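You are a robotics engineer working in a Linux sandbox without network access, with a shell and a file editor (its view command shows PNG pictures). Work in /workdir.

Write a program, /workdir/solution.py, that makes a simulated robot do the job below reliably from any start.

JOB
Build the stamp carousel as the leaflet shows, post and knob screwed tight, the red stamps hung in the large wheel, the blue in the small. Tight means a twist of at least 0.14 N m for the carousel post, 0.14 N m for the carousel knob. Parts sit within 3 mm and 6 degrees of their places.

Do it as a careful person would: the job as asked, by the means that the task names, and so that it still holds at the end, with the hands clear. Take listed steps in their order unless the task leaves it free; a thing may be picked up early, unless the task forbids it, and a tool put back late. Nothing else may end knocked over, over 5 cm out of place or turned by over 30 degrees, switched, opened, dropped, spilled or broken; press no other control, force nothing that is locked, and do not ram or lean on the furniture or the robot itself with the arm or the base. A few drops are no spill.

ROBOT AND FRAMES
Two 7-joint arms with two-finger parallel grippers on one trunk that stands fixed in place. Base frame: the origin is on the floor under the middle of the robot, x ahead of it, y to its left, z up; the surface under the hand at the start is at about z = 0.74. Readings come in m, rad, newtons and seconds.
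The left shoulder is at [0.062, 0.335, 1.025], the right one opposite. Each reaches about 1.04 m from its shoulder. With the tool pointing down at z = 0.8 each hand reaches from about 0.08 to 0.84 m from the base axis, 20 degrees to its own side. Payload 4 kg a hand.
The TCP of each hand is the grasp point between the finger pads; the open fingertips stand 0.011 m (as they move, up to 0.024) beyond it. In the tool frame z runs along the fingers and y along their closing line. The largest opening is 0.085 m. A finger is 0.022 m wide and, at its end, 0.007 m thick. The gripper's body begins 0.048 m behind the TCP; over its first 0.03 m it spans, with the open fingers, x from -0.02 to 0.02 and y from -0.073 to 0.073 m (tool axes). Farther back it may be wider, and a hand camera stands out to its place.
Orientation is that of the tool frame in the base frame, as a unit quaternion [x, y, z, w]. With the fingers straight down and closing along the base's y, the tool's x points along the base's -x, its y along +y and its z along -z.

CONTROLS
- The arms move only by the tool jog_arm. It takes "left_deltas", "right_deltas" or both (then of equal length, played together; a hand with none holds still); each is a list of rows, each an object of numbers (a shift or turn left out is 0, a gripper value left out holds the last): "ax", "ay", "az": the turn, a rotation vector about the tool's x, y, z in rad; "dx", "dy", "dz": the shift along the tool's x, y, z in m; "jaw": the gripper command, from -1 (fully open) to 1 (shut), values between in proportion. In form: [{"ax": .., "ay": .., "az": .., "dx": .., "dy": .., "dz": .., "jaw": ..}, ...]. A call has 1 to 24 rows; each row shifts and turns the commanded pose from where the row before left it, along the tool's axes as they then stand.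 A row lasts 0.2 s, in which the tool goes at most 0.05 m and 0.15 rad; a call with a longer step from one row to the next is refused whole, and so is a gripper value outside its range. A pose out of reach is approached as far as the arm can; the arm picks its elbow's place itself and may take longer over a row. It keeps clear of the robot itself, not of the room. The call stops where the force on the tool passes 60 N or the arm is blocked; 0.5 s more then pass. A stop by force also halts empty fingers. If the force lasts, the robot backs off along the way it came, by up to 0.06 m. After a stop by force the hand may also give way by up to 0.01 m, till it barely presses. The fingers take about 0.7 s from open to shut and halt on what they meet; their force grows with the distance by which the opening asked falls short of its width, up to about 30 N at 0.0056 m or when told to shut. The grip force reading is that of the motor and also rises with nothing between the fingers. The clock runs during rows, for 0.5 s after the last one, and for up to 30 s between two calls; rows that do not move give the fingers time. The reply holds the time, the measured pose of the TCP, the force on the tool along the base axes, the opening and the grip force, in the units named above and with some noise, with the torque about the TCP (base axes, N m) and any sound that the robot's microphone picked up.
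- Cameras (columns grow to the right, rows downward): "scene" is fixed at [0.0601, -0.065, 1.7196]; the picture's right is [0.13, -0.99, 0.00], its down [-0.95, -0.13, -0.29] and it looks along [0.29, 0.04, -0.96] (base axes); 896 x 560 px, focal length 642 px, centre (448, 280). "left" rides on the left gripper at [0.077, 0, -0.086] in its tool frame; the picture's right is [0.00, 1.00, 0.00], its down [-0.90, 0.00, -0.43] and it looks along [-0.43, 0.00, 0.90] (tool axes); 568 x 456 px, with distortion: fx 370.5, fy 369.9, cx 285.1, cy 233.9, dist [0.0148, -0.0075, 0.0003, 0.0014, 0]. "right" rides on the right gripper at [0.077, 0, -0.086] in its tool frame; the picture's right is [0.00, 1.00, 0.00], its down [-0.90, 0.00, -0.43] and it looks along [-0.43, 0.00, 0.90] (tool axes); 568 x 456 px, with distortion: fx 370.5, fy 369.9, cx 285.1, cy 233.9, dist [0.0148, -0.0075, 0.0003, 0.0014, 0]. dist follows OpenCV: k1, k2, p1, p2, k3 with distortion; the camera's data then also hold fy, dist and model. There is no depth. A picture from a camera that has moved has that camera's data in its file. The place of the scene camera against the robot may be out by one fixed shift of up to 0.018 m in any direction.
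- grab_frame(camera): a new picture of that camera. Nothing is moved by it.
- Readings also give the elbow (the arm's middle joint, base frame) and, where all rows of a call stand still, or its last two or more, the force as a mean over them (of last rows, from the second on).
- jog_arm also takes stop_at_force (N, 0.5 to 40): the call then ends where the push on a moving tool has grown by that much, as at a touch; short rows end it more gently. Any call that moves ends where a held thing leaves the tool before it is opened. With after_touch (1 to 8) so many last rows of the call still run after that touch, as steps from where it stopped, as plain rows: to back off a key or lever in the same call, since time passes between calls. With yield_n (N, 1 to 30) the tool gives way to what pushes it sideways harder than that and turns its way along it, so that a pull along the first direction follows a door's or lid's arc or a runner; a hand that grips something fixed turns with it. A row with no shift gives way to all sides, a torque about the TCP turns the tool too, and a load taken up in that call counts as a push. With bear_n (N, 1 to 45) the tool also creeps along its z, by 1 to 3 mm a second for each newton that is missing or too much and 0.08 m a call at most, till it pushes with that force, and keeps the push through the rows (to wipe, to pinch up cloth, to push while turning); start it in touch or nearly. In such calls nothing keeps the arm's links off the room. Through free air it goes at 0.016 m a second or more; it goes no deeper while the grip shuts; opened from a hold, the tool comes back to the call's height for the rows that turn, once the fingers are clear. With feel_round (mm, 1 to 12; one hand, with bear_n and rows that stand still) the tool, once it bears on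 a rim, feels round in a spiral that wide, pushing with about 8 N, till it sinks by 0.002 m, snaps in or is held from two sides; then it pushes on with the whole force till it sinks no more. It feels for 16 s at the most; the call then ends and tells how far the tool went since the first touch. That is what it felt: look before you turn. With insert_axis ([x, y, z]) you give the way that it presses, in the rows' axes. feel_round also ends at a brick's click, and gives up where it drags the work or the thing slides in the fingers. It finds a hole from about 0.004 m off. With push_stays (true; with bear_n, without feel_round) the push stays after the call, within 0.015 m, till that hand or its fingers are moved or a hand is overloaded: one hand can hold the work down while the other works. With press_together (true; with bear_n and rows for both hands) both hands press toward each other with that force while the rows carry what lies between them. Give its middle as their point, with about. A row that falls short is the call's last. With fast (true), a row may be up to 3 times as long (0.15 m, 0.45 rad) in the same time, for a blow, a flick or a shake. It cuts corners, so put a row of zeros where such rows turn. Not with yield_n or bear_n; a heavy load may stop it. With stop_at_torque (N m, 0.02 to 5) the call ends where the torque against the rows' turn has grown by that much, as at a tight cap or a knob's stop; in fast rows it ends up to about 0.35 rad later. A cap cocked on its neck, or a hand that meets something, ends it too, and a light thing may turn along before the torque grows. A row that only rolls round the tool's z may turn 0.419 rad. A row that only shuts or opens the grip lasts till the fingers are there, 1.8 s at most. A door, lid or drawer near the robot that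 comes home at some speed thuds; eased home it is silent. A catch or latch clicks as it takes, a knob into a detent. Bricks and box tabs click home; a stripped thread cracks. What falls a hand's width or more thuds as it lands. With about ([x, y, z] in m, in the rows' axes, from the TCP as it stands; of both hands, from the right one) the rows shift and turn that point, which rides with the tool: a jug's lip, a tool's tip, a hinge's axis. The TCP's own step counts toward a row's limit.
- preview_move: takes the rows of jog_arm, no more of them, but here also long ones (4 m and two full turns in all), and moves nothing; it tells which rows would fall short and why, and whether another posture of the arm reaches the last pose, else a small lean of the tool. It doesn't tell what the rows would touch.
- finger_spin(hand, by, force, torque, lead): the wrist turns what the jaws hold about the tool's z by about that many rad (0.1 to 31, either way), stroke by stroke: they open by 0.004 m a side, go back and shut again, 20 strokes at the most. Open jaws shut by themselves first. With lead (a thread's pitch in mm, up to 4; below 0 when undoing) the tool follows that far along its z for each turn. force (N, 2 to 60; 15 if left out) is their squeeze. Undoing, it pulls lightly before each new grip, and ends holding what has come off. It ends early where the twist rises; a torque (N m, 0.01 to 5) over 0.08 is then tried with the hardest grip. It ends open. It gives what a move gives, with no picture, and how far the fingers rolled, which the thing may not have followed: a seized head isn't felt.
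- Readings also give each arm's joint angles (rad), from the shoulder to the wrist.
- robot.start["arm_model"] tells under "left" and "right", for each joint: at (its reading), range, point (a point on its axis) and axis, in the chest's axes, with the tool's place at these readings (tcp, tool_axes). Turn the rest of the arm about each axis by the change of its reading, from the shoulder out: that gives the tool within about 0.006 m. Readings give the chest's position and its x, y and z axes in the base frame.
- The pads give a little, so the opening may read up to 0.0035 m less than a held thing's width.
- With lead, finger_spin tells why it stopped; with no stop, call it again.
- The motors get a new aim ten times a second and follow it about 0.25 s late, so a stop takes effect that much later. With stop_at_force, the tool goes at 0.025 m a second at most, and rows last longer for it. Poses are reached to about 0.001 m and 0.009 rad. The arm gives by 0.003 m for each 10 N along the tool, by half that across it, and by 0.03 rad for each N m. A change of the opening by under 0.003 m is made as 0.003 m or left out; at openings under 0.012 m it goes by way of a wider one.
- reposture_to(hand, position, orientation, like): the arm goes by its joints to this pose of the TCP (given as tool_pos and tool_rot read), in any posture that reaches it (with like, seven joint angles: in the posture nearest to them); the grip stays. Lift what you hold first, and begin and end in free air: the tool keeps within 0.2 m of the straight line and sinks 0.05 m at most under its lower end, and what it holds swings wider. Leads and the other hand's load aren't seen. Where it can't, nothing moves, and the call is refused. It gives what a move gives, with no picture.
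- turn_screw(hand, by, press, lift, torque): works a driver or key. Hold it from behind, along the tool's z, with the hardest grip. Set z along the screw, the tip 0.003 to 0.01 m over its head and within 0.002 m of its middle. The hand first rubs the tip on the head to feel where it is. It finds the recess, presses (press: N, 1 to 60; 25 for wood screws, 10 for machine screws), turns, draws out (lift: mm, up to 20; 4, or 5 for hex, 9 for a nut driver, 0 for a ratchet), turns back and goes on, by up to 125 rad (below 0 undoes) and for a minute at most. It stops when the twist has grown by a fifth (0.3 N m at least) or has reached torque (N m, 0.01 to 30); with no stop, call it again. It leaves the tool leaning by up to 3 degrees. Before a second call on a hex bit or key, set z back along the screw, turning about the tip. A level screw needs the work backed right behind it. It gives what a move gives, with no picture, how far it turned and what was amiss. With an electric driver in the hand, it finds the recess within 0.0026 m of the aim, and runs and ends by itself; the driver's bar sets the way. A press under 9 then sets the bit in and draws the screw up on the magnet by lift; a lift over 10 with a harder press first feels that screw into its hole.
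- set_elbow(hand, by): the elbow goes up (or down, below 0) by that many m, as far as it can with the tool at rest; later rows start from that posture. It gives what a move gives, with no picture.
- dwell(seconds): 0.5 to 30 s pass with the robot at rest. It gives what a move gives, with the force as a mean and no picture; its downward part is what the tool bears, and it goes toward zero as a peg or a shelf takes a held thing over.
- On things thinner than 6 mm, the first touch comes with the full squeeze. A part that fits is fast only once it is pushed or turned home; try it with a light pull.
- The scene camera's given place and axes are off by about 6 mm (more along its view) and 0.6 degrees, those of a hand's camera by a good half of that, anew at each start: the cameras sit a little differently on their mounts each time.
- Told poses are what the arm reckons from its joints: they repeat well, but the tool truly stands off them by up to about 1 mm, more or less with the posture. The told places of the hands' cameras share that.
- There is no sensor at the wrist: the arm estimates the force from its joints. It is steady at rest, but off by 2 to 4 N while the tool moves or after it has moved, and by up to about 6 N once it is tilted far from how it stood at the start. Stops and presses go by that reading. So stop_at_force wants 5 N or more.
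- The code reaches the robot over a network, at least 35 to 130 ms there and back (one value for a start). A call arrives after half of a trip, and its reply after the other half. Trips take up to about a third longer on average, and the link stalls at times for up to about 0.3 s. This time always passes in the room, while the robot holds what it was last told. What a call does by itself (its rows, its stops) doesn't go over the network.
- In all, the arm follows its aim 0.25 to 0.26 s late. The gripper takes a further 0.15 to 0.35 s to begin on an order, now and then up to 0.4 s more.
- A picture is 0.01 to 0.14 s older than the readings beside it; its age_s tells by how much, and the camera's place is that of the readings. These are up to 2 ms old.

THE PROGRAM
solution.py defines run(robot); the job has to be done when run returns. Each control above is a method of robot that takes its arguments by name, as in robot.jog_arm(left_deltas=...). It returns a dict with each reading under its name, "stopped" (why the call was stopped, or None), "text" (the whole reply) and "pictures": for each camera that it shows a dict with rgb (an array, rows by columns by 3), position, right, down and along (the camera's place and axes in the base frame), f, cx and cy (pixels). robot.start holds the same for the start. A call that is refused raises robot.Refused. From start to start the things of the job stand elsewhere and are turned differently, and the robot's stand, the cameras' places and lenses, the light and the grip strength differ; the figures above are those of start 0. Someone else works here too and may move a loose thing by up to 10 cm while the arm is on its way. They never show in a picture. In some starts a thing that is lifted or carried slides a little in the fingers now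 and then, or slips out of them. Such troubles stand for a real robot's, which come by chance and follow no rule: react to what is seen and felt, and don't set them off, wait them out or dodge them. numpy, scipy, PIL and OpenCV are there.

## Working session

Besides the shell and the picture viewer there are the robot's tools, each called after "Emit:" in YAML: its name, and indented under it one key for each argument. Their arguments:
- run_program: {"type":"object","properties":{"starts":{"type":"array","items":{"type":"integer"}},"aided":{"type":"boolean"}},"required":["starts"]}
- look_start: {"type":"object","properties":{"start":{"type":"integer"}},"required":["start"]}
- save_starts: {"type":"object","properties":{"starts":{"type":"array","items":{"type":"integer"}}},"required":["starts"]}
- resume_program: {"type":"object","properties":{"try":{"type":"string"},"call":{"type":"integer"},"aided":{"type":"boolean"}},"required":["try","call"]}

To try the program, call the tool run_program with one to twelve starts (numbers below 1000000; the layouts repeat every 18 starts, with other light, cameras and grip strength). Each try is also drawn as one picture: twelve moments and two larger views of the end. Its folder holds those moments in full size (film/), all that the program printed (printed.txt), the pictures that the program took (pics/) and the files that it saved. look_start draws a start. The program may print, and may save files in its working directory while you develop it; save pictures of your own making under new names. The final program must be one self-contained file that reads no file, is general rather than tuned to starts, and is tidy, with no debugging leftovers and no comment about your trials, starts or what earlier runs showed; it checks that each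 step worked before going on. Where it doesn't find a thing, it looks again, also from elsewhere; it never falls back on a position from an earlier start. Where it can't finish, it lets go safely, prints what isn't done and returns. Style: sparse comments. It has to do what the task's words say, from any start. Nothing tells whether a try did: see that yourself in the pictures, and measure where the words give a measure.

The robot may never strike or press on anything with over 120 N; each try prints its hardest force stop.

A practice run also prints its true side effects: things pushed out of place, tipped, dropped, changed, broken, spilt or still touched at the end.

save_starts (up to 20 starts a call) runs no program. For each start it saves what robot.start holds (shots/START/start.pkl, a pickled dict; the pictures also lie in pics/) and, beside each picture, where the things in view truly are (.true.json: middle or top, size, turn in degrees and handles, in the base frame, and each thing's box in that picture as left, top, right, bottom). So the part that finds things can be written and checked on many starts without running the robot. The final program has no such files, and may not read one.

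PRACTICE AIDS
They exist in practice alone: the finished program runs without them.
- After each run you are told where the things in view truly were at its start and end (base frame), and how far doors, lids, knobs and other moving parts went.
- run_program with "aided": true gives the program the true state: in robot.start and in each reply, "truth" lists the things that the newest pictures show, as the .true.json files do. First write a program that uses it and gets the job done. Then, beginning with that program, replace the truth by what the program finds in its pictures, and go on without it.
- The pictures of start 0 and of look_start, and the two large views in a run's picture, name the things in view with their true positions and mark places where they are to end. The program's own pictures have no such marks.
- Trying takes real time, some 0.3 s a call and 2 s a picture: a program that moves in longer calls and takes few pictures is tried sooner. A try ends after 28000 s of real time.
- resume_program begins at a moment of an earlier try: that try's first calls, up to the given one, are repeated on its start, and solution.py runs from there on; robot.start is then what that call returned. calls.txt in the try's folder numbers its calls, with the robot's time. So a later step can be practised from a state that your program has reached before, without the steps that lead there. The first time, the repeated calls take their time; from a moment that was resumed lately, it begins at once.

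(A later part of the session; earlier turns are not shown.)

```bash
cd /workdir && cat src/1_shapes.py src/2_vision.py
```

```text
"""Builds the stamp carousel: washer, large wheel, red stamps, post, washer, small wheel, blue stamps, knob.

The parts are found by fitting their outlines to the hand cameras' pictures, which also
calibrates the cameras. A pose of a hand is (x, y, z, yaw, tilt); its fingers always close level.
"""
import contextlib
import copy
import functools
import itertools

import cv2
import numpy as np
from scipy.ndimage import gaussian_filter1d
from scipy.spatial.transform import Rotation

log = lambda *a: None #DEV
MM = 0.001
UP = np.array([0.0, 0.0, 1.0])
TABLE = 0.74
MAT_HALF, MAT_THICKNESS, MAT_FROM_BASE = np.array([0.15, 0.30]), 0.009, np.array([-0.02, 0.0, 0.0])
LEAFLET_WIDTH, LEAFLET_TOP, LEAFLET_LEAN = 0.42, 0.28, np.radians(26)
PEG_HEIGHT = 0.008
PITCH = 1.25  # of the threads, in mm a turn


def stamp_shape(tint, foot):
    return [(tint, [(11, 44), (11, 56), (7, 62)]), ('plain', [(4.5, 17), (4.5, 30), (4.5, 44)]),
            ('plain', [(foot - 1, 0), (foot, 2.5), (foot, 13), (4.5, 17)])]


# Convex pieces of revolution: a tint and a profile of (radius, height) in mm. The first is the one looked for.
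SHAPES = {
    'red': stamp_shape('red', 14),
    'blue': stamp_shape('blue', 12),
    'washer': [('brass', [(6, 0), (14, 0), (14, 5)])],
    'knob': [('dark', [(10, 16), (15, 19), (15, 29), (9, 33)]), ('brass', [(8, 0), (8, 16)])],
    'post': [('brass', [(12.5, 50), (12.5, 65)]), ('steel', [(8, 0), (8, 25), (8, 50)]), ('steel', [(8, 65), (8, 76)]),
             ('steel', [(5, 76), (5, 103), (4, 114)])],
    'large': [('light', [(35, 0), (55, 0), (75, 0), (75, 6.5)]), ('steel', [(15, 5), (15, 22)])],
    'small': [('light', [(35, 0), (53, 0), (53, 6.5)]), ('steel', [(15, 5), (15, 22)])],
    'base': [('dark', [(55, 0), (55, 10), (9, 26)]), ('steel', [(9, 26), (9, 80)]),
             ('steel', [(5, 80), (5, 108), (4, 120)])],
    'peg': [('plain', [(10, 0), (10, 8)]), ('plain', [(4, 8), (4, 20)])],
    'cup': [('plain', [(16, 0), (16, 14)])],
    'mat': [],
}
PARTS = {'large': 1, 'small': 1, 'red': 6, 'blue': 4, 'washer': 2, 'post': 1, 'knob': 1}
NAMES = {'large': 'large wheel', 'small': 'small wheel', 'red': 'red stamp', 'blue': 'blue stamp', 'washer': 'washer',
         'post': 'post', 'knob': 'knob'}
WHEELS = {'large': (75, 60, 6), 'small': (53, 38, 4)}  # radius and slot circle in mm, number of slots
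LYING = {'red': (93, 75, 60), 'blue': (91, 75, 60), 'knob': (71, 95, 118, 150, 180), 'post': (85,)}  # degrees of tilt
# How each material differs from its surroundings, in the logarithms of red, green and blue.
TINTS = {'red': (1, -1, 0), 'blue': (-1, 0, 1), 'brass': (0.5, 0.5, -1), 'mat': (-1, 0, 1),
         'light': (0.3, 0.3, 0.4), 'dark': (-0.4, -0.35, -0.25),
         'rim': (0, 0, 0), 'plain': (0, 0, 0), 'steel': (0, 0, 0)}
TRUST = {'plain': 0.6, 'steel': 0.15}
VIVID = {'red': 0.3, 'blue': 0.35}  # the least tint of these paints


def turn(vector):
    return Rotation.from_rotvec(vector).as_matrix()


def spin(angle):
    return turn(angle * UP)


def heading(angle):
    return np.array([np.cos(angle), np.sin(angle), 0.0])


def bearing(v):
    return np.arctan2(v[1], v[0])


def unit(v):
    return v / (np.linalg.norm(v, axis=-1, keepdims=True) + 1e-12)


def wrap(angle, period=2 * np.pi):
    return (angle + period / 2) % period - period / 2


def apart(a, b):
    return np.hypot(a[0] - b[0], a[1] - b[1])


def arc(radius, z, angles):
    """Points in metres and outward normals, side by side."""
    c, s, one = np.cos(angles), np.sin(angles), np.ones(len(angles))
    return np.c_[radius * MM * c, radius * MM * s, z * MM * one, c, s, 0 * one]


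def circle(count):
    return np.arange(count) * 2 * np.pi / count


def wheel_edges(radius, pitch, slots):
    side = np.linspace(pitch + 2, radius - 6, 3)
    sector = np.vstack([arc(radius, 6.5, np.linspace(10 / radius, 2 * np.pi / slots - 10 / radius, 16)),
                        arc(5.5, 5, np.linspace(np.pi / 2, 3 * np.pi / 2, 7)) * [1, 1, 1, -1, -1, 1]
                        + [pitch * MM, 0, 0, 0, 0, 0],
                        [(x * MM, k * 5.5 * MM, 5 * MM, 0, -k, 0) for x in side for k in (-1, 1)]])
    rim = np.vstack([(sector.reshape(-1, 3) @ spin(a).T).reshape(-1, 6) for a in circle(slots)])
    return [('rim', rim), ('dark', arc(5.5, 22, circle(16)))]


def mat_edges():
    x, y = MAT_HALF
    return [('mat', np.array([(k * x, v, 0, k, 0, 0) for k in (-1, 1) for v in np.arange(0.01 - y, y, 0.01)]
                             + [(u, k * y, 0, 0, k, 0) for k in (-1, 1) for u in np.arange(0.01 - x, x, 0.01)]))]


EDGES = {'mat': mat_edges(), **{kind: wheel_edges(*size) for kind, size in WHEELS.items()}}
HULLS = {kind: [np.vstack([arc(r, z, circle(int(32 + r)))[:, :3] for r, z in profile]) for _, profile in pieces]
         for kind, pieces in SHAPES.items()}
CYLINDERS = {kind: MM * np.array([(max(p)[0], p[0][1], p[-1][1]) for _, p in pieces]).reshape(-1, 3)
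             for kind, pieces in SHAPES.items()}
MARKS = {kind: MM * np.mean([z for r, z in pieces[0][1] if r == max(pieces[0][1])[0]]) if pieces else 0.0
         for kind, pieces in SHAPES.items()}


class Thing:
    """A part or fixture; its origin is the middle of its underside."""
    riders = ()  # things that are fitted along with it, in its frame

    def __init__(self, kind, o, R=None):
        self.kind, self.o, self.R = kind, np.array(o, float), np.eye(3) if R is None else R
        self.loose = kind in PARTS

    def place(self, points):
        return points @ self.R.T + self.o

    def at(self, height):
        return self.o + height * self.axis

    @property
    def axis(self):
        return self.R[:, 2]

    @property
    def tilt(self):
        return np.arccos(np.clip(self.R[2, 2], -1, 1))

    @property
    def lying(self):
        return self.kind in LYING and self.tilt > 0.25

    @property
    def yaw(self):
        return bearing(self.R[:, 0])

    @property
    def mark(self):
        return self.at(MARKS[self.kind])

    @property
    def points(self):
        return self.place(np.vstack(HULLS[self.kind]))

    @property
    def bottom(self):
        return self.points[:, 2].min()

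    @property
    def top(self):
        return self.points[:, 2].max()

    @property
    def radius(self):
        return CYLINDERS[self.kind][:, 0].max()

    def seen_from(self, p, R):
        return Thing(self.kind, (self.o - p) @ R, R.T @ self.R)

    def shift(self, twist, pivot):
        R = turn(twist[3:])
        self.o, self.R = pivot + R @ (self.o - pivot) + twist[:3], R @ self.R


def solids(things):
    """The things as cylinders: origins, axes, and (radius, bottom, top)."""
    counts = [len(CYLINDERS[t.kind]) for t in things]
    return (np.repeat(np.reshape([t.o for t in things], (-1, 3)), counts, 0),
            np.repeat(np.reshape([t.axis for t in things], (-1, 3)), counts, 0),
            np.vstack([np.zeros((0, 3))] + [CYLINDERS[t.kind] for t in things]))


def tip_depth(opening):
    return MM * (np.sqrt(57.1 ** 2 - (opening / 2 / MM - 5.6) ** 2) - 32.8)


def finger_boxes(opening):
    """(x0, x1, y0, y1, z0, z1) in the tool frame, in metres."""
    h, t = opening / 2 / MM, tip_depth(opening) / MM
    half = np.array([(-11, 11, h, h + 7, t - 38, t), (-11, 11, h, h + 14, t - 38, t - 7),
                     (-19, 19, h - 2, h + 32, t - 58, t - 36), (-20, 20, 0, max(h + 35, 69), -70, t - 56)])
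    return MM * np.vstack([half, half * [1, 1, -1, -1, 1, 1]])


# ---------------------------------------------------------------- pictures

class View:
    """A hand camera's picture. Its pose comes from the tool's and from the calibrated mount."""

    def __init__(self, picture, arm):
        self.rgb = picture['rgb']
        self.arm, self.tool, self.opening = arm, (arm.p, arm.R), arm.opening
        self.f = np.array([picture['f'], picture.get('fy', picture['f'])])
        self.centre = np.array([picture['cx'], picture['cy']]) - 0.5
        self.dist = np.array(picture.get('dist', np.zeros(5)), float)
        self.nudge = np.zeros(6)
        self.update()

    def update(self):
        twist, (p, R), (place, axes) = self.arm.eye + self.nudge, self.tool, self.arm.mount
        self.C, self.R = p + R @ (place + twist[:3] @ axes), turn(twist[3:]).T @ axes @ R.T
        covered = np.zeros(self.rgb.shape[:2], np.uint8)
        for box in finger_boxes(self.opening):
            corners = np.array(list(itertools.product(*box.reshape(3, 2)))) @ R.T + p
            cv2.fillConvexPoly(covered, cv2.convexHull(self.project(corners).astype(np.int32)), 1)
        covered[[0, -1]] = covered[:, [0, -1]] = 1
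        self.clear = cv2.dilate(covered, np.ones((11, 11))) == 0

    def project(self, points):
        c = (points - self.C) @ self.R.T
        x, y = (c[..., :2] / np.maximum(c[..., 2:], 0.01)).T
        k1, k2, p1, p2, k3 = self.dist
        r = np.minimum(x * x + y * y, 2.0)
        gain = 1 + r * (k1 + r * (k2 + r * k3))
        bent = [x * gain + 2 * p1 * x * y + p2 * (r + 2 * x * x), y * gain + p1 * (r + 2 * y * y) + 2 * p2 * x * y]
        return np.stack(bent, -1) * self.f + self.centre

    def sees(self, points):
        u, v = np.clip(self.project(points), 0, np.array(self.clear.shape[::-1]) - 1).astype(int).T
        return self.clear[v, u] & ((points - self.C) @ self.R[2] > 0.03)

    def plan(self, tint, z, corner, size, cell):
        """One tint as seen on the level plane z, rows along x and columns along y, and where it is seen."""
        K = np.array([[self.f[0], 0, self.centre[0]], [0, self.f[1], self.centre[1]], [0, 0, 1]])
        H = K @ self.R @ np.c_[[0, cell, 0], [cell, 0, 0], np.r_[corner, z] - self.C]
        shape = tuple(int(s / cell) for s in size[::-1])
        layers = np.dstack([np.log(self.rgb + np.float32(12)) @ np.float32(TINTS[tint]), self.clear.astype(np.float32)])
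        flat = cv2.warpPerspective(layers, H, shape, flags=cv2.INTER_LINEAR | cv2.WARP_INVERSE_MAP,
                                   borderMode=cv2.BORDER_REPLICATE)
        ahead = H[2, 0] * np.arange(shape[0]) + H[2, 1] * np.arange(shape[1])[:, None] + H[2, 2] > 0.03
        return flat[..., 0], (flat[..., 1] > 0.99) & ahead


def outline(view, thing):
    """Yields stretches of the outline: points, their outward normals in the picture, tint, piece."""
    for piece, hull in enumerate(HULLS[thing.kind]):
        if piece == 0 and thing.kind in WHEELS:
            continue
        points = thing.place(hull)
        uv = view.project(points)
        order = cv2.convexHull(uv.astype(np.float32), returnPoints=False)[:, 0]
        order = np.r_[order, order[0]]
        steps = np.diff(uv[order], axis=0)
        run = np.r_[0, np.cumsum(np.hypot(*steps.T))]
        marks = np.linspace(0, run[-1], int(np.clip(run[-1] / 3, 8, 120)), endpoint=False)
        side = np.minimum(np.searchsorted(run, marks, 'right'), len(steps)) - 1
        yield (np.stack([np.interp(marks, run, c) for c in points[order].T], 1), unit(steps[side, ::-1] * [1, -1]),
               SHAPES[thing.kind][piece][0], piece)
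    for piece, (tint, edge) in enumerate(EDGES.get(thing.kind, [])):
        points, normals = thing.place(edge[:, :3]), edge[:, 3:] @ thing.R.T
        far = (tint == 'dark') | ((unit(view.C - points) * normals).sum(1) < 0.03)
        points, normals = points[far], normals[far]
        along = view.project(points + 1e-4 * np.cross(thing.axis, normals)) - view.project(points)
        yield points, unit(along[:, ::-1] * [-1, 1]), tint, piece


def hidden(points, camera, origins, axes, sizes, margin):
    """For each point and cylinder, whether the cylinder stands between the point and the camera."""
    start, way = points[:, None] - origins, (camera - points)[:, None]
    height, climb = (start * axes).sum(2), (way * axes).sum(2) + 1e-12
    start, way = start - height[..., None] * axes, way - climb[..., None] * axes
    ends = (sizes[:, 1] - margin / 2 - height) / climb, (sizes[:, 2] + margin / 2 - height) / climb
    near, far = np.maximum(np.minimum(*ends), 0), np.minimum(np.maximum(*ends), 1)
    closest = np.clip(-(start * way).sum(2) / ((way * way).sum(2) + 1e-12), near, far)
    return (near < far) & (np.linalg.norm(start + closest[..., None] * way, axis=2) < sizes[:, 0] + margin)


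def find_edges(view, uv, normals, tints, reach):
    """Searches along the normals; gives each edge's offset in pixels and its strength from 0 to 1."""
    steps = np.arange(-reach - 4, reach + 4.01, 0.5)
    profile = 0.0
    for side in (-1, 0, 1):
        middle = uv + side * normals[:, ::-1] * [1, -1]
        grid = (middle[:, None] + steps[:, None] * normals[:, None]).astype(np.float32)
        profile = profile + cv2.remap(view.rgb, grid, None, cv2.INTER_LINEAR, borderMode=cv2.BORDER_REPLICATE) / 3
    fall = -gaussian_filter1d(np.log(profile + 12), 2, axis=1, order=1)
    score = np.where(tints.any(1)[:, None], (fall * tints[:, None]).sum(2), 0.6 * np.linalg.norm(fall, axis=2))
    rows = np.arange(len(uv))
    best = np.argmax(score * np.exp(-0.5 * (steps / reach) ** 2) * (abs(steps) <= reach), 1)
    slope = gaussian_filter1d(profile, 2, axis=1, order=1)
    slope = (slope * unit(slope[rows, best])[:, None]).sum(2)
    window = np.clip(best[:, None] + np.arange(-3, 4), 1, len(steps) - 2)
    peak = window[rows, np.argmax(slope[rows[:, None], window], 1)]
    a, b, c = (slope[rows, peak + k] for k in (-1, 0, 1))
    offset = steps[peak] + 0.25 * np.clip((a - c) / np.minimum(a - 2 * b + c, -1e-6), -1, 1)
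    return offset, np.clip((score[rows, best] - 0.008) / 0.02, 0, 1) * (b >= a) * (b >= c)


class Match:
    """The edges found within reach (mm) of a thing's outline in one view."""

    def __init__(self, view, thing, others, reach):
        self.view, self.thing, self.shown = view, thing, 0.0
        if thing.kind != 'mat' and not 0.03 < (thing.mark - view.C) @ view.R[2] < 0.6:
            return
        stretches = list(outline(view, thing))
        points, normals = (np.vstack([s[k] for s in stretches]) for k in (0, 1))
        counts = [len(s[0]) for s in stretches]
        piece = np.repeat([s[3] for s in stretches], counts)
        keep = view.sees(points) & (np.linalg.norm(points - view.C, axis=1) < 0.6)
        if keep.sum() < 8:
            return
        own = hidden(points, view.C, *solids([thing]), 0.7 * MM)
        own &= piece[:, None] != np.arange(len(SHAPES[thing.kind]))
        keep &= ~(own[:, 1:] if thing.kind in WHEELS else own).any(1)
        keep[keep] = ~hidden(points[keep], view.C, *solids(others), 2 * MM).any(1)
        if keep.sum() < 8:
            return
        self.shown = max(keep[piece == 0].mean(), 0.01)
        self.points, self.normals = points[keep], normals[keep]
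        self.trust = np.repeat([TRUST.get(s[2], 1.0) for s in stretches], counts)[keep]
        tints = np.repeat([TINTS[s[2]] for s in stretches], counts, 0)[keep]
        self.reach = max(2, round(reach * MM * view.f[0] / np.linalg.norm(self.points - view.C, axis=1).mean()))
        self.offset, self.strength = find_edges(view, view.project(self.points), self.normals, tints, self.reach)

    def gradient(self, pivot):
        """How the outline moves along its normals, in pixels, for a twist of the thing about the pivot."""
        c = (self.points - self.view.C) @ self.view.R.T
        n = self.normals * self.view.f
        g = (np.c_[n, -(n * c[:, :2]).sum(1) / c[:, 2]] / c[:, 2:]) @ self.view.R
        return np.c_[g, np.cross(self.points - pivot, g)]


def match(thing, views, others, reach):
    group = [thing] + [Thing(t.kind, thing.place(t.o)) for t in thing.riders]
    matches = (Match(view, t, [o for o in others + group if o is not t], reach) for t in group for view in views)
    return [m for m in matches if m.shown > 0]


def support(matches):
    """The share of the outline that lies on edges."""
    hits = sum(m.trust @ (m.strength * np.exp(-(m.offset / m.reach) ** 2)) for m in matches)
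    return hits / (sum(m.trust.sum() for m in matches) + 10)


def solve(J, matches, so_far):
    """A robust step for unknowns of unit prior spread."""
    offset = np.concatenate([m.offset for m in matches])
    weight = np.concatenate([m.strength * m.trust for m in matches])
    reach = np.concatenate([np.full(len(m.offset), m.reach) for m in matches])
    step = np.zeros(len(so_far))
    for share in (1, 0.65, 0.45, 0.3):
        w = weight / (1 + ((offset - J @ step) / (share * reach)) ** 2) ** 2
        step = np.linalg.solve((J.T * w) @ J + np.eye(len(step)), J.T @ (w * offset) - so_far)
    return step


def slack(xy=0.0, z=0.0, tilt=0.0, yaw=0.0):
    return np.diag([xy, xy, z, tilt, tilt, yaw])


TIPPED = slack(xy=0.005, z=0.003, tilt=0.15, yaw=0.15)


def standing(kind):
    return slack(xy=0.005, yaw=0.1 * (kind in EDGES))


def fit(thing, views, others, freedom, reaches, pivot=None):
    """A copy of the thing moved onto the edges, with its support and the share of it that is in view."""
    thing, so_far = copy.copy(thing), np.zeros(freedom.shape[1])
    pivot = thing.mark if pivot is None else pivot
    for reach in reaches:
        matches = match(thing, views, others, reach)
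        if matches:
            step = solve(np.vstack([m.gradient(pivot) for m in matches]) @ freedom, matches, so_far)
            so_far += step
            thing.shift(freedom @ step, pivot)
    matches = match(thing, views, others, 1.2)
    thing.support, thing.shown = support(matches), sum(m.shown for m in matches if m.thing is thing)
    return thing


def refit(thing, views, others, shifts=()):
    """Like fit, for a part that rests as before; it also tries from the given shifts and, for a wheel, turned."""
    turns = np.arange(-4, 4) * np.pi / 4 / WHEELS[thing.kind][2] if thing.kind in WHEELS else [0]
    freedom = slack(xy=0.002, yaw=0.08 * (thing.kind in WHEELS or thing.tilt > 0.25))
    best = fit(thing, views, others, freedom, (3, 2, 1.2))
    for shift in (np.zeros(2), *shifts):
        if best.support > 0.62 and (shift.any() or thing.kind not in WHEELS):
            break
        for angle in turns:
            start = copy.copy(thing)
            start.shift(np.r_[shift[:2], 0, 0, 0, angle], thing.mark)
            seen = fit(start, views, others, freedom, (5, 3, 1.2))
            best = seen if seen.support > best.support + 0.015 else best
    return best


def nearest_views(views, point, count):
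    return sorted(views, key=lambda v: np.linalg.norm(v.C - point) + (not v.sees(point[None])[0]))[:count]


def calibrate(arm, views, things, reaches):
    """Adjusts the arm's camera and the things' places together."""
    spread = np.r_[np.repeat([0.004, 0.008], 3), np.tile(np.repeat([0.0003, 0.0006], 3), len(views)),
                   np.concatenate([np.diag(standing(t.kind)) for t in things])]
    first = 6 + 6 * len(views)
    so_far = np.r_[arm.eye, np.ravel([v.nudge for v in views]), np.zeros(6 * len(things))] / (spread + 1e-12)
    for reach in reaches:
        rows, matches = [], []
        for i, thing in enumerate(things):
            for m in match(thing, views, [t for t in things if t is not thing], reach):
                J, k = np.zeros((len(m.points), len(spread))), 6 + 6 * views.index(m.view)
                J[:, first + 6 * i:first + 6 * i + 6] = m.gradient(thing.o)
                J[:, :6] = J[:, k:k + 6] = -(m.gradient(m.view.C).reshape(-1, 3) @ m.view.R.T).reshape(-1, 6)
                rows.append(J * spread)
                matches.append(m)
        if not matches:
            return
        step = solve(np.vstack(rows), matches, so_far)
        so_far += step
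        step = step * spread
        arm.eye = arm.eye + step[:6]
        for view, nudge in zip(views, step[6:first].reshape(-1, 6)):
            view.nudge += nudge
            view.update()
        for thing, twist in zip(things, step[first:].reshape(-1, 6)):
            thing.shift(twist, thing.o)


def round_spots(view, kind, ground):
    """Discs of the kind's tint and size in the picture: (score, point)."""
    tint, radius, z = SHAPES[kind][0][0], CYLINDERS[kind][0, 0], ground + MARKS[kind]
    cell, corner = max(radius / 18, 0.0016), view.C[:2] - 0.42
    flat, seen = view.plan(tint, z, corner, (0.84, 0.84), cell)
    gx, gy = np.gradient(cv2.GaussianBlur(flat, None, 1.4))
    gain = seen / np.sqrt(gx ** 2 + gy ** 2 + np.float32(0.04) ** 2)
    n = int(radius / cell) + 4
    x, y = np.mgrid[-n:n + 1, -n:n + 1]
    r = np.hypot(x, y) + 1e-6
    ring = np.exp(-0.5 * (r - radius / cell - 0.4) ** 2)
    ring /= ring.sum()
    score = -cv2.filter2D(gx * gain, -1, ring * x / r) - cv2.filter2D(gy * gain, -1, ring * y / r)
    score *= cv2.GaussianBlur(flat, None, 2) > VIVID.get(tint, -np.inf)
    peaks = np.argwhere((score > 0.3) & (score == cv2.dilate(score, np.ones((n, n)))))
    return [(score[i, j], np.r_[corner + cell * np.array([i, j]), z]) for i, j in peaks]
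```

```bash
cd /workdir && cat src/3_arm.py && sed -n 1,110p src/4_scene.py
```

```text
# ---------------------------------------------------------------- arms

TIP, PLAY = 0.024, 0.012  # the gripping fingertips beyond the TCP; what the fingers open by


class Mishap(Exception):
    """A step went wrong and may be tried again."""


def frame(pose):
    """Tool axes. At yaw 0 the camera is on the robot's side; a positive tilt lifts it."""
    return spin(pose[3]) @ turn([0, np.pi + pose[4], 0])


def pose_at(point, in_tool, yaw, tilt):
    """The pose that brings a point of the tool frame to a point of the room."""
    return np.r_[point - frame([0, 0, 0, yaw, tilt]) @ in_tool, yaw, tilt]


def raised(pose, by):
    return pose + [0, 0, by, 0, 0]


def backed(pose, by):
    return pose - np.r_[by * frame(pose)[:, 2], 0, 0]


def level(pose, z):
    return raised(pose, z - pose[2])


def between(start, path, stride, swing):
    for goal in path:
        gap = goal - start
        count = int(np.ceil(max(np.linalg.norm(gap[:3]) / stride, np.hypot(*gap[3:]) / swing, 1)))
        yield from np.linspace(start, goal, count + 1)[1:]
        start = goal


def yaws_like(yaw, period):
    """All yaws that a wrist might have which equal the given one but for whole periods."""
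    return yaw % period + period * np.arange(-int(7 / period) - 1, int(7 / period) + 1)


def jaw(opening):
    return float(np.clip(1 - opening / 0.0425, -1, 1))


class Arm:
    WRIST, REACH = 0.31, 0.715
    POSTURE = [-0.335, 0.12, 0.176, 1.62, -0.02, 1.4, 1.758]

    def __init__(self, robot, side):
        self.robot, self.side, self.sign = robot, side, 1 if side == 'left' else -1
        self.shoulder = np.add(robot.start['chest position'], robot.start['arm_model'][side]['point'][1])
        self.home = np.array([0.38, 0.50 * self.sign, 1.08, 1.9 * self.sign, 0.0])
        self.held = self.hold = None  # the part in the fingers and its pose in the tool frame
        self.taken_at = self.taken_from = self.gripped = None  # on taking it: hand's pose, part's height, opening
        self.read(robot.start, resync=True)
        camera = robot.start['pictures'][side]
        axes = Rotation.from_matrix(np.array([camera[k] for k in ('right', 'down', 'along')])).as_matrix()
        self.mount = (camera['position'] - self.p) @ self.R, axes @ self.R  # of the camera, as told
        self.eye = np.zeros(6)  # the error of that

    def read(self, reply, resync=False):
        self.p = np.array(reply[self.side + '_tool_pos'])
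        self.R = Rotation.from_quat(reply[self.side + '_tool_rot']).as_matrix()
        self.opening, self.joints = reply[self.side + '_opening'], reply[self.side + '_joint angles']
        self.reply = reply #DEV
        if resync:
            roll = np.pi - self.joints[4] - self.joints[6]  # tells which full turn the yaw is on
            yaw = bearing(self.p - self.WRIST * self.R[:, 2] - self.shoulder) + self.sign * roll
            yaw += wrap(bearing(self.R[:, 1]) - np.pi / 2 - yaw)
            self.pose, self.aim = np.r_[self.p, yaw, np.arctan2(self.R[2, 0], -self.R[2, 2])], self.R
        if self.held:
            self.take(self.held, self.hold)
        return reply

    @property
    def dropped(self):
        return self.held is not None and self.opening < 0.006

    @property
    def contorted(self):
        """Whether the shoulder is near its stop or the wrist is bent over backwards."""
        return abs(self.joints[0]) > 2 or self.joints[1] < -0.25 or self.joints[5] < 0

    def take(self, thing, hold):
        self.held, self.hold = thing, hold
        thing.o, thing.R = self.p + self.R @ hold.o, self.R @ hold.R

    def rows(self, poses):
        p, R, rows = self.pose[:3], self.aim, []
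        for pose in poses:
            step = np.r_[(pose[:3] - p) @ R, Rotation.from_matrix(R.T @ frame(pose)).as_rotvec()]
            rows.append(dict(zip(('dx', 'dy', 'dz', 'ax', 'ay', 'az'), map(float, step))))
            p, R = pose[:3], frame(pose)
        return rows

    def send(self, rows, **options):
        return self.robot.jog_arm(**{self.side + '_deltas': rows}, **options)

    def jog(self, poses, opening=None, **options):
        """Plays the poses; tells whether the hand got to the last."""
        rows = self.rows(poses)
        if opening is not None:
            rows[0]['jaw'] = jaw(opening)
        reply = self.read(self.send(rows, **options))
        self.pose, self.aim = poses[-1], frame(poses[-1])
        miss = np.linalg.norm(self.p - self.pose[:3])
        arrived = not reply['stopped'] and miss < 0.005 and np.abs(self.R - self.aim).max() < 0.04
        if 'left the tool' in (reply['stopped'] or ''):
            reply = self.robot.dwell(seconds=2)
        if not arrived or (miss > 0.002 and not options):
            log('      short', self.side, poses[-1], (self.p - self.pose[:3]) * 1000, reply[self.side + '_force'], (reply['stopped'] or '')[:75]) #DEV
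            self.read(reply, resync=True)
        self.check_grip()
        return arrived

    def check_grip(self):
        if self.dropped:
            raise Mishap('the %s slipped out of the fingers' % NAMES[self.held.kind])
        if self.held and self.opening < self.gripped - 0.0015:
            self.gripped = self.opening
            raise Mishap('the %s slid in the fingers' % NAMES[self.held.kind])

    def move(self, *path, stride=0.045, opening=None, **options):
        poses = [pose for a, b in zip((self.pose, *path), path) for pose in (*between(a, [b], stride, 0.135), b)]
        return all(self.jog(poses[i:i + 24], opening, **options) for i in range(0, len(poses), 24))

    def creep(self, *path, stride=0.005):
        return self.move(*path, stride=stride, stop_at_force=8)

    def can(self, *path):
        rows = self.rows(between(self.pose, path, 0.5, 1.2))
        try:
            return 'every row is in reach' in self.robot.preview_move(**{self.side + '_deltas': rows})
        except self.robot.Refused:
            return False

    def wrist(self, pose):
        return pose[:3] + self.WRIST * (np.cos(pose[4]) * UP + np.sin(pose[4]) * heading(pose[3])) - self.shoulder

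    def stretch(self, pose):
        return abs(np.linalg.norm(self.wrist(pose)) - 0.485) / (self.REACH - 0.485)

    def strain(self, pose):
        """A rough measure of how hard the pose is to reach; above 1 it is not worth trying."""
        return max(self.stretch(pose), abs(self.sign * (pose[3] - bearing(self.wrist(pose))) - 3.0) / 2.9)

    def drawn_in(self, pose):
        """The pose, brought toward the shoulder as far as reaching it needs."""
        wrist = self.wrist(pose)
        excess = np.hypot(*wrist[:2]) - np.sqrt(self.REACH ** 2 - wrist[2] ** 2)
        return pose - np.r_[max(excess, 0) * unit(wrist[:2]), 0, 0, 0]

    def unwind(self):
        """Takes the usual posture with the hand at home, if need be by way of a straight wrist."""
        straight = np.array([0.6, 0.6 * self.sign, 1.17, 3.6 * self.sign, 1.1])
        for pose in (straight, self.home) if self.joints[5] < 0 else (self.home,):
            goal = dict(position=pose[:3].tolist(), orientation=Rotation.from_matrix(frame(pose)).as_quat().tolist())
            with contextlib.suppress(self.robot.Refused):
                self.read(self.robot.reposture_to(hand=self.side, like=self.POSTURE, **goal), resync=True)
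        log('unwound', self.side, self.pose, self.joints) #DEV

    def settle(self, pose):
        """Gets to the pose in spite of the joints' friction, by coming down on it anew."""
        self.move(pose, stride=0.01)
        for _ in range(5):
            if apart(self.p, pose) < 0.4 * MM:
                break
            aim = self.pose + 0.7 * np.r_[pose[:2] - self.p[:2], 0, 0, 0]
            self.jog([raised(aim, 0.005), raised(aim, 0.005), aim])

    def feel(self, radius):
        """Bears down and feels round for a hole, then eases off sideways."""
        self.read(self.send([{}], bear_n=8, feel_round=radius), resync=True)
        log('   felt', self.p, self.reply[self.side + '_force']) #DEV
        self.read(self.send([{}] * 5, yield_n=3), resync=True)
        log('   eased', self.p, self.reply[self.side + '_force']) #DEV

    def twist(self, angle, torque, force=15):
        """Turns what is between the fingers; gives the angle rolled and whether the torque was reached."""
        lead = PITCH if angle > 0 else -PITCH
        reply = self.robot.finger_spin(hand=self.side, by=angle, force=force, torque=torque, lead=lead)
        self.read(reply, resync=True)
        log('   spun', reply.get('fingers rolled'), reply.get('strokes'), self.p, self.opening, reply['stopped']) #DEV
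        self.check_grip()
        return abs(reply['fingers rolled']), 'twist' in (reply['stopped'] or '')

    def grip(self, opening):
        self.read(self.send([{'jaw': jaw(opening)}]))

    def look(self):
        return View(self.robot.grab_frame(camera=self.side)['pictures'][self.side], self)


# ---------------------------------------------------------------- the scene

AROUND = [0.005 * heading(a) for a in circle(5)]


@functools.lru_cache
def hand_points(opening):
    """The gripper, camera and wrist as points in the tool frame."""
    body = MM * np.array([(-28, 28, -70, 70, -100, -70), (-60, -30, -22, 22, -122, -76), (58, 102, -19, 19, -118, -76),
                          (30, 80, -50, 50, -166, -136)])
    grids = [itertools.product(*(np.linspace(a, b, int(abs(b - a) / step) + 2) for a, b in box.reshape(3, 2)))
             for boxes, step in ((finger_boxes(opening), 0.007), (body, 0.012)) for box in boxes]
    wrist = [arc(42 if z > -240 else 58, z, circle(24))[:, :3] for z in range(-370, -90, 12)]
    return np.vstack([list(itertools.chain(*grids))] + wrist)


class Scene:
    def __init__(self, base):
        self.base, self.mat = base, Thing('mat', base.o + MAT_FROM_BASE)
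        self.things, self.leaflet, self.lost_at = [base], None, None

    def loose(self, *kinds):
        return [t for t in self.things if t.loose and t.kind in (kinds or PARTS)]

    def missing(self, kind):
        return PARTS[kind] - sum(t.kind == kind for t in self.things)

    @property
    def complete(self):
        return not any(map(self.missing, PARTS))

    def forget(self, thing):
        self.things.remove(thing)
        self.lost_at = thing.mark

    def without(self, *things):
        return [t for t in self.things if t not in things]

    def inset(self, points):
        """How far inside the mat's edge the points are."""
        return (MAT_HALF - abs((points - self.mat.o) @ self.mat.R)[..., :2]).min(-1)

    def floor(self, points):
        return self.mat.o[2] - MAT_THICKNESS * (self.inset(points) < 0)

    def leaflet_gap(self, points):
        if self.leaflet is None:
            return np.ones(np.shape(points)[:-1])
        local = (points - self.leaflet[0]) @ self.leaflet[1]
        return np.max([local[..., 2] * np.sin(LEAFLET_LEAN) - local[..., 0] * np.cos(LEAFLET_LEAN) - 0.002,
                       abs(local[..., 1]) - LEAFLET_WIDTH / 2 - 0.03, local[..., 2] - LEAFLET_TOP], 0)

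    def gap(self, points, cylinders):
        """The least distance from the points to any thing, up to 3 cm."""
        origins, axes, sizes = cylinders
        middle = origins + axes * sizes[:, 1:].mean(1, keepdims=True)
        reach = np.hypot(sizes[:, 0], sizes[:, 2] - sizes[:, 1])
        near = np.maximum(points.min(0) - middle, middle - points.max(0)).max(1) < reach + 0.03
        offset = points[:, None] - origins[near]
        height, (radius, bottom, top) = (offset * axes[near]).sum(2), sizes[near].T
        radial = np.sqrt(np.maximum((offset * offset).sum(2) - height ** 2, 0)) - radius
        distance = np.hypot(np.maximum(radial, 0), np.maximum(np.maximum(bottom - height, height - top), 0))
        return min(distance.min(initial=0.03), self.leaflet_gap(points).min())

    def gaps(self, poses, opening, hold=None, ignore=(), height=-0.002):
        """The clearance of a hand and what it holds, pose by pose; none if they are not that high over the floor."""
        shape, cylinders = hand_points(round(opening, 3)), solids(self.without(*ignore))
        shape = shape if hold is None else np.vstack([shape, hold.points])
        for pose in poses:
            points = shape @ frame(pose).T + pose[:3]
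            yield self.gap(points, cylinders) if (points[:, 2] - self.floor(points)).min() > height else 0.0

    def off_floor(self, pose):
        """The pose, raised as far as the fingertips need to stay off the floor."""
        tips = pose[:3] + TIP * frame(pose)[:, 2]
        return raised(pose, max(0.0, self.floor(tips) + 0.0012 + 0.011 * abs(np.sin(pose[4])) - tips[2]))

    def find_leaflet(self, views):
        """Its lower edge is the straight line behind the mat where the wood ends."""
        cell, table = 0.002, self.mat.o[2] - MAT_THICKNESS
        corner = self.mat.o[:2] + [MAT_HALF[0] + 0.008, -0.45]
        plans = [view.plan('mat', table, corner, (0.16, 0.9), cell) for view in views]
        edge = sum(seen * np.tanh(np.gradient(cv2.GaussianBlur(flat, None, 1), axis=0) / 0.05) for flat, seen in plans)
        edge = (edge / (sum(seen for _, seen in plans) + 0.5)).astype(np.float32)
        lines = []
        for slope in np.arange(-0.3, 0.3, 0.005):
            shear = np.array([[1, 0, 0], [slope, 1, -slope * edge.shape[1] / 2]])
            line = cv2.warpAffine(edge, shear, edge.shape[::-1], flags=cv2.INTER_LINEAR | cv2.WARP_INVERSE_MAP)
            line = cv2.blur(line, (int(LEAFLET_WIDTH / cell), 1), borderType=cv2.BORDER_CONSTANT)
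            i, j = np.unravel_index(line.argmax(), line.shape)
            lines.append((line[i, j], i + slope * (j - edge.shape[1] / 2), j, slope))
        score, i, j, slope = max(lines)
        if score > 0.2:
            self.leaflet = np.r_[corner + cell * np.array([i, j]), table], spin(-np.arctan(slope))

    def guesses(self, kind, view, spot, tilts):
        """The resting poses that would show the part at this spot of the view."""
        for tilt, ground in itertools.product(tilts, self.mat.o[2] - np.array([0, MAT_THICKNESS])):
            yaws = circle(8) / WHEELS[kind][2] if kind in WHEELS else circle(16 if 0 < tilt < 180 else 1)
            for yaw, rest in itertools.product(yaws, (0, PEG_HEIGHT) if kind == 'washer' else (0,)):
                thing = Thing(kind, np.zeros(3), spin(yaw) @ turn([0, np.radians(tilt), 0]))
                z = ground + rest - thing.bottom + thing.mark[2]
                thing.o = view.C + (spot - view.C) * (z - view.C[2]) / (spot[2] - view.C[2]) - thing.mark
                floors = self.floor(np.array([thing.o, thing.mark]))
                if abs(floors - ground).min() < MM or abs(self.inset(thing.o)) < 0.006:
                    yield thing

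    def identify(self, kind, view, spot, views):
```

```bash
cd /workdir && sed -n 1,200p src/5_job.py
```

```text
# ---------------------------------------------------------------- handling

class Unfinished(Exception):
    """The job cannot be carried on."""


# Where the fingertips come on the upright part, and its width there (mm).
GRIPS = {'washer': (-3, 28), 'large': (7, 30), 'small': (7, 30), 'red': (46, 22), 'blue': (46, 22),
         'post': (49, 25), 'knob': (17, 30)}
PAD = np.array([0, 0, TIP - 0.007])
KEEP_CLEAR, ORBIT = 0.102, 0.13  # radii round the spindle: where no loose part may be, and where parts are carried
# Poses of the left hand for pictures, from the base: over the table, over the spindle, and farther out.
SURVEY = np.array([(-0.05, 0.25, 1.06, 1.4, 0), (-0.17, 0.14, 1.06, 0.6, 0), (0.02, 0.08, 1.06, 0.4, 0),
                   (0, 0, 0.95, 0.4, 0), (0, 0, 0.99, 2.4, 0), (0, 0, 0.97, 4.4, 0)])
OUTSKIRTS = np.array([(-0.12, 0.42, 1.04, 1.6, 0), (0.06, 0.36, 1.04, 0.8, 0), (0.08, 0.16, 0.98, 0.6, 0),
                      (-0.15, 0.03, 0.92, 3.0, 0), (-0.2, 0.22, 0.98, 2.4, 0)])


def lean(hold):
    """The tool's tilt at which the held part is upright."""
    return np.arctan2(hold.axis[0], -hold.axis[2])


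def footprint(thing):
    """Its middle, and how far from that it reaches sideways."""
    middle = (thing.points.min(0) + thing.points.max(0)) / 2
    return middle, np.hypot(*(thing.points - middle)[:, :2].T).max()


class Hands:
    """Looks for parts, picks them up and sets them down."""

    def __init__(self, robot):
        self.robot, self.scene = robot, None
        self.arms = [Arm(robot, 'left'), Arm(robot, 'right')]
        self.arm, self.tried = self.arms[0], []

    def other(self, arm):
        return self.arms[arm is self.arms[0]]

    def orbit(self, start, goal):
        """Waypoints that carry a part low round the carousel, to be lifted beside it and away from the table's edge."""
        centre = self.scene.base.o
        begin = bearing(start[:3] - centre)
        end = bearing(goal[:3] - centre) if apart(goal, centre) > 0.03 else np.clip(begin, -np.pi / 2, np.pi / 2)
        sweep = wrap(end - begin)
        lead_in, way_round = abs(apart(start, centre) - ORBIT) + MM, ORBIT * abs(sweep)
        return [np.r_[(centre + ORBIT * heading(begin + share * sweep))[:2], 0,
                      start[3:] + (goal - start)[3:] * (lead_in + share * way_round) / (lead_in + way_round)]
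                for share in np.linspace(0, 1, int(abs(sweep) / 0.5) + 2)]

    def routes(self, arm, goal, opening=None):
        """Yields the lowest clear ways to the goal: up, across and down."""
        def gaps(poses):
            return self.scene.gaps(poses, opening or arm.opening, arm.held and arm.hold, [arm.held], height=0.01)

        def margin(pose):
            return min(0.012, *(min(0.6 * gap, 0.005) + 0.3 * apart(pose, end) + 0.03 * abs(pose - end)[3:].sum()
                                for end, gap in ends))
        ends = list(zip((arm.pose, goal), gaps([arm.pose, goal])))
        centre = self.scene.base.o
        inbound = arm.held and apart(goal, centre) < ORBIT and apart(arm.pose, centre) > KEEP_CLEAR
        for detour in [self.orbit(arm.pose, goal), []] if inbound else [[]]:
            low = [arm.pose] + detour
            for z in np.arange(arm.pose[2] if detour else max(arm.pose[2], goal[2]), 1.16, 0.015):
                path = [arm.drawn_in(level(p, z)) for p in low]
                path += [arm.drawn_in(level(p, max(z, goal[2]))) for p in (low[-1], goal)] + [goal]
                path = [b for a, b in zip([arm.pose] + path, path) if np.abs(a - b).max() > 1e-6] or [goal]
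                poses = list(between(arm.pose, path, 0.01, 0.15))
                if ends[1][1] > MM and all(gap >= margin(pose) for pose, gap in zip(poses, gaps(poses))):
                    yield path
                    break

    def use(self, arm):
        """Gets the other hand out of the way, and this arm into a good posture."""
        self.arm = arm
        self.park(self.other(arm))
        if arm.contorted and not arm.held:
            self.park(arm)
            if arm.pose[2] > 1.04:
                arm.unwind()

    def park(self, arm):
        if np.abs(arm.pose - arm.home).max() < 0.02:
            return
        over = [arm.drawn_in(level(arm.pose, max(1.05, arm.pose[2]))), arm.home]
        if not arm.move(*(next(self.routes(arm, arm.home), over) if self.scene else over)) and self.scene:
            # The wrist's stops may keep it from rising straight up.
            slant = between(arm.pose, [arm.home], 0.01, 0.15)
            if min(self.scene.gaps(slant, arm.opening, arm.held and arm.hold, [arm.held])) > 0.005:
                arm.move(arm.home)

    def travel(self, arm, goal, then=(), opening=None):
        """Goes to the goal if it can go on from there as given; tells whether it went."""
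        self.use(arm)
        for path in self.routes(arm, goal, opening):
            if arm.can(*path, *then):
                if not arm.move(*path, stride=0.02 if arm.held else 0.045, opening=opening):
                    raise Mishap('the %s hand was stopped on its way' % arm.side)
                return True
            log('   cannot', arm.side, goal, len(path)) #DEV
        log('   no way', arm.side, goal) #DEV
        return False

    def views_from(self, arm, poses):
        views = []
        for pose in poses:
            while min(self.scene.gaps([arm.drawn_in(pose)], 0.085)) < 0.025 and pose[2] < 1.12:
                pose = raised(pose, 0.02)
            with contextlib.suppress(Mishap):
                if self.travel(arm, arm.drawn_in(pose), opening=0.085):
                    views.append(arm.look())
        return views

    def views_over(self, arm, poses):
        poses = np.r_[self.scene.base.o[:2], 0, 0, 0] + poses * [1, arm.sign, 1, arm.sign, 1]
        lowest = max(t.top for t in self.scene.things) + 0.05
        return self.views_from(arm, [level(pose, max(pose[2], lowest)) for pose in poses])

    def views_round(self, point, height, spread):
        """Pictures of a place from three sides."""
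        arm = min(self.arms, key=lambda a: np.linalg.norm(point - a.shoulder) - 0.15 * (a is self.arm))
        yaw = bearing(point - arm.shoulder) + arm.sign * 1.0
        return self.views_from(arm, [np.r_[(point + spread * heading(yaw + a))[:2], height, yaw, 0]
                                     for a in (np.pi, 1.6, -1.6)])

    def views_under(self, sides):
        """Slanting pictures of what lies under the wheels."""
        views = []
        for side in sides:
            point = self.scene.base.o + ORBIT * heading(side) + 0.1 * UP
            options = [(arm, np.r_[point, yaw, -0.4])
                       for arm in self.arms for yaw in yaws_like(side + np.pi, 2 * np.pi)]
            arm, pose = min(options, key=lambda o: o[0].strain(o[1]) ** 4 + 0.4 * (o[0] is not self.arm))
            views += self.views_from(arm, [pose])
        return views

    def bases(self):
        """Yields the carousel's base as it is seen from one place after another."""
        ground = TABLE + MAT_THICKNESS
        for (x, y), arm in itertools.product(((0.38, 0.05), (0.30, 0.25), (0.50, 0.20)), self.arms):
            self.use(arm)
            arm.move(np.array([x, y * arm.sign, 1.10, 0.3 * arm.sign, 0]))
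            view = arm.look()
            for score, spot in sorted(round_spots(view, 'base', ground), key=lambda s: -s[0])[:2]:
                base = refit(Thing('base', np.r_[spot[:2], ground]), [view], [], 2 * np.array(AROUND))
                log('base', base.o, score, base.support) #DEV
                if score + base.support > 0.95:
                    yield base

    def survey(self):
        for base in self.bases():
            scene, views = Scene(base), {}
            self.scene = scene
            for arm in self.arms:
                arm.eye = np.zeros(6)
                views[arm] = self.views_over(arm, SURVEY)
                calibrate(arm, views[arm], [base, scene.mat], (12, 8, 5, 3, 2))
                log('first', arm.side, scene.base.o * 1000, support(match(scene.mat, views[arm], [base], 3))) #DEV
            every = [view for arm in self.arms for view in views[arm]]
            if support(match(scene.mat, every, [base], 3)) > 0.4:
                break
        else:
            raise Unfinished('the carousel base was not found')
        scene.find_leaflet(every)
        scene.detect(every)
        for arm in self.arms:
            calibrate(arm, views[arm], [scene.mat] + scene.things, (3, 2, 1.5))
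            log('eye', arm.side, arm.eye * 1000, 'base', scene.base.o * 1000) #DEV
        if not scene.complete:
            self.search()
        for thing in scene.loose('washer', 'post'):
            if thing.tilt < 0.1 and (thing.kind == 'post' or thing.o[2] > scene.floor(thing.o) + PEG_HEIGHT / 2):
                holder = 'cup' if thing.kind == 'post' else 'peg'
                scene.things.append(Thing(holder, np.r_[thing.o[:2], scene.floor(thing.o)]))
        for t in scene.loose(): log('  ', t.kind, t.o, round(np.degrees(t.tilt)), round(t.support, 2)) #DEV

    def examine(self, views, least):
        self.scene.refresh(views)
        self.scene.detect(views, least)

    def search(self):
        """Looks round the place where a part was lost, then farther and farther afield, till none is missing."""
        place, self.scene.lost_at, views = self.scene.lost_at, None, []
        rounds = [functools.partial(self.views_over, arm, poses)
                  for poses in (SURVEY, OUTSKIRTS) for arm in (self.arm, self.other(self.arm))]
        rounds.insert(1, functools.partial(self.views_under, np.arange(1, 8) * np.pi / 4))
        if place is not None:
            rounds.insert(0, functools.partial(self.views_round, place, 1.0, 0.07))
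        for k, pictures in enumerate(rounds):
            log('search', k, [k for k in PARTS if self.scene.missing(k)], place) #DEV
            views += pictures()
            self.examine(views, 0.56 if k < 2 else 0.47)
            if self.scene.complete:
                break
        self.scene.lost_at = None

    def inspect(self, thing):
```

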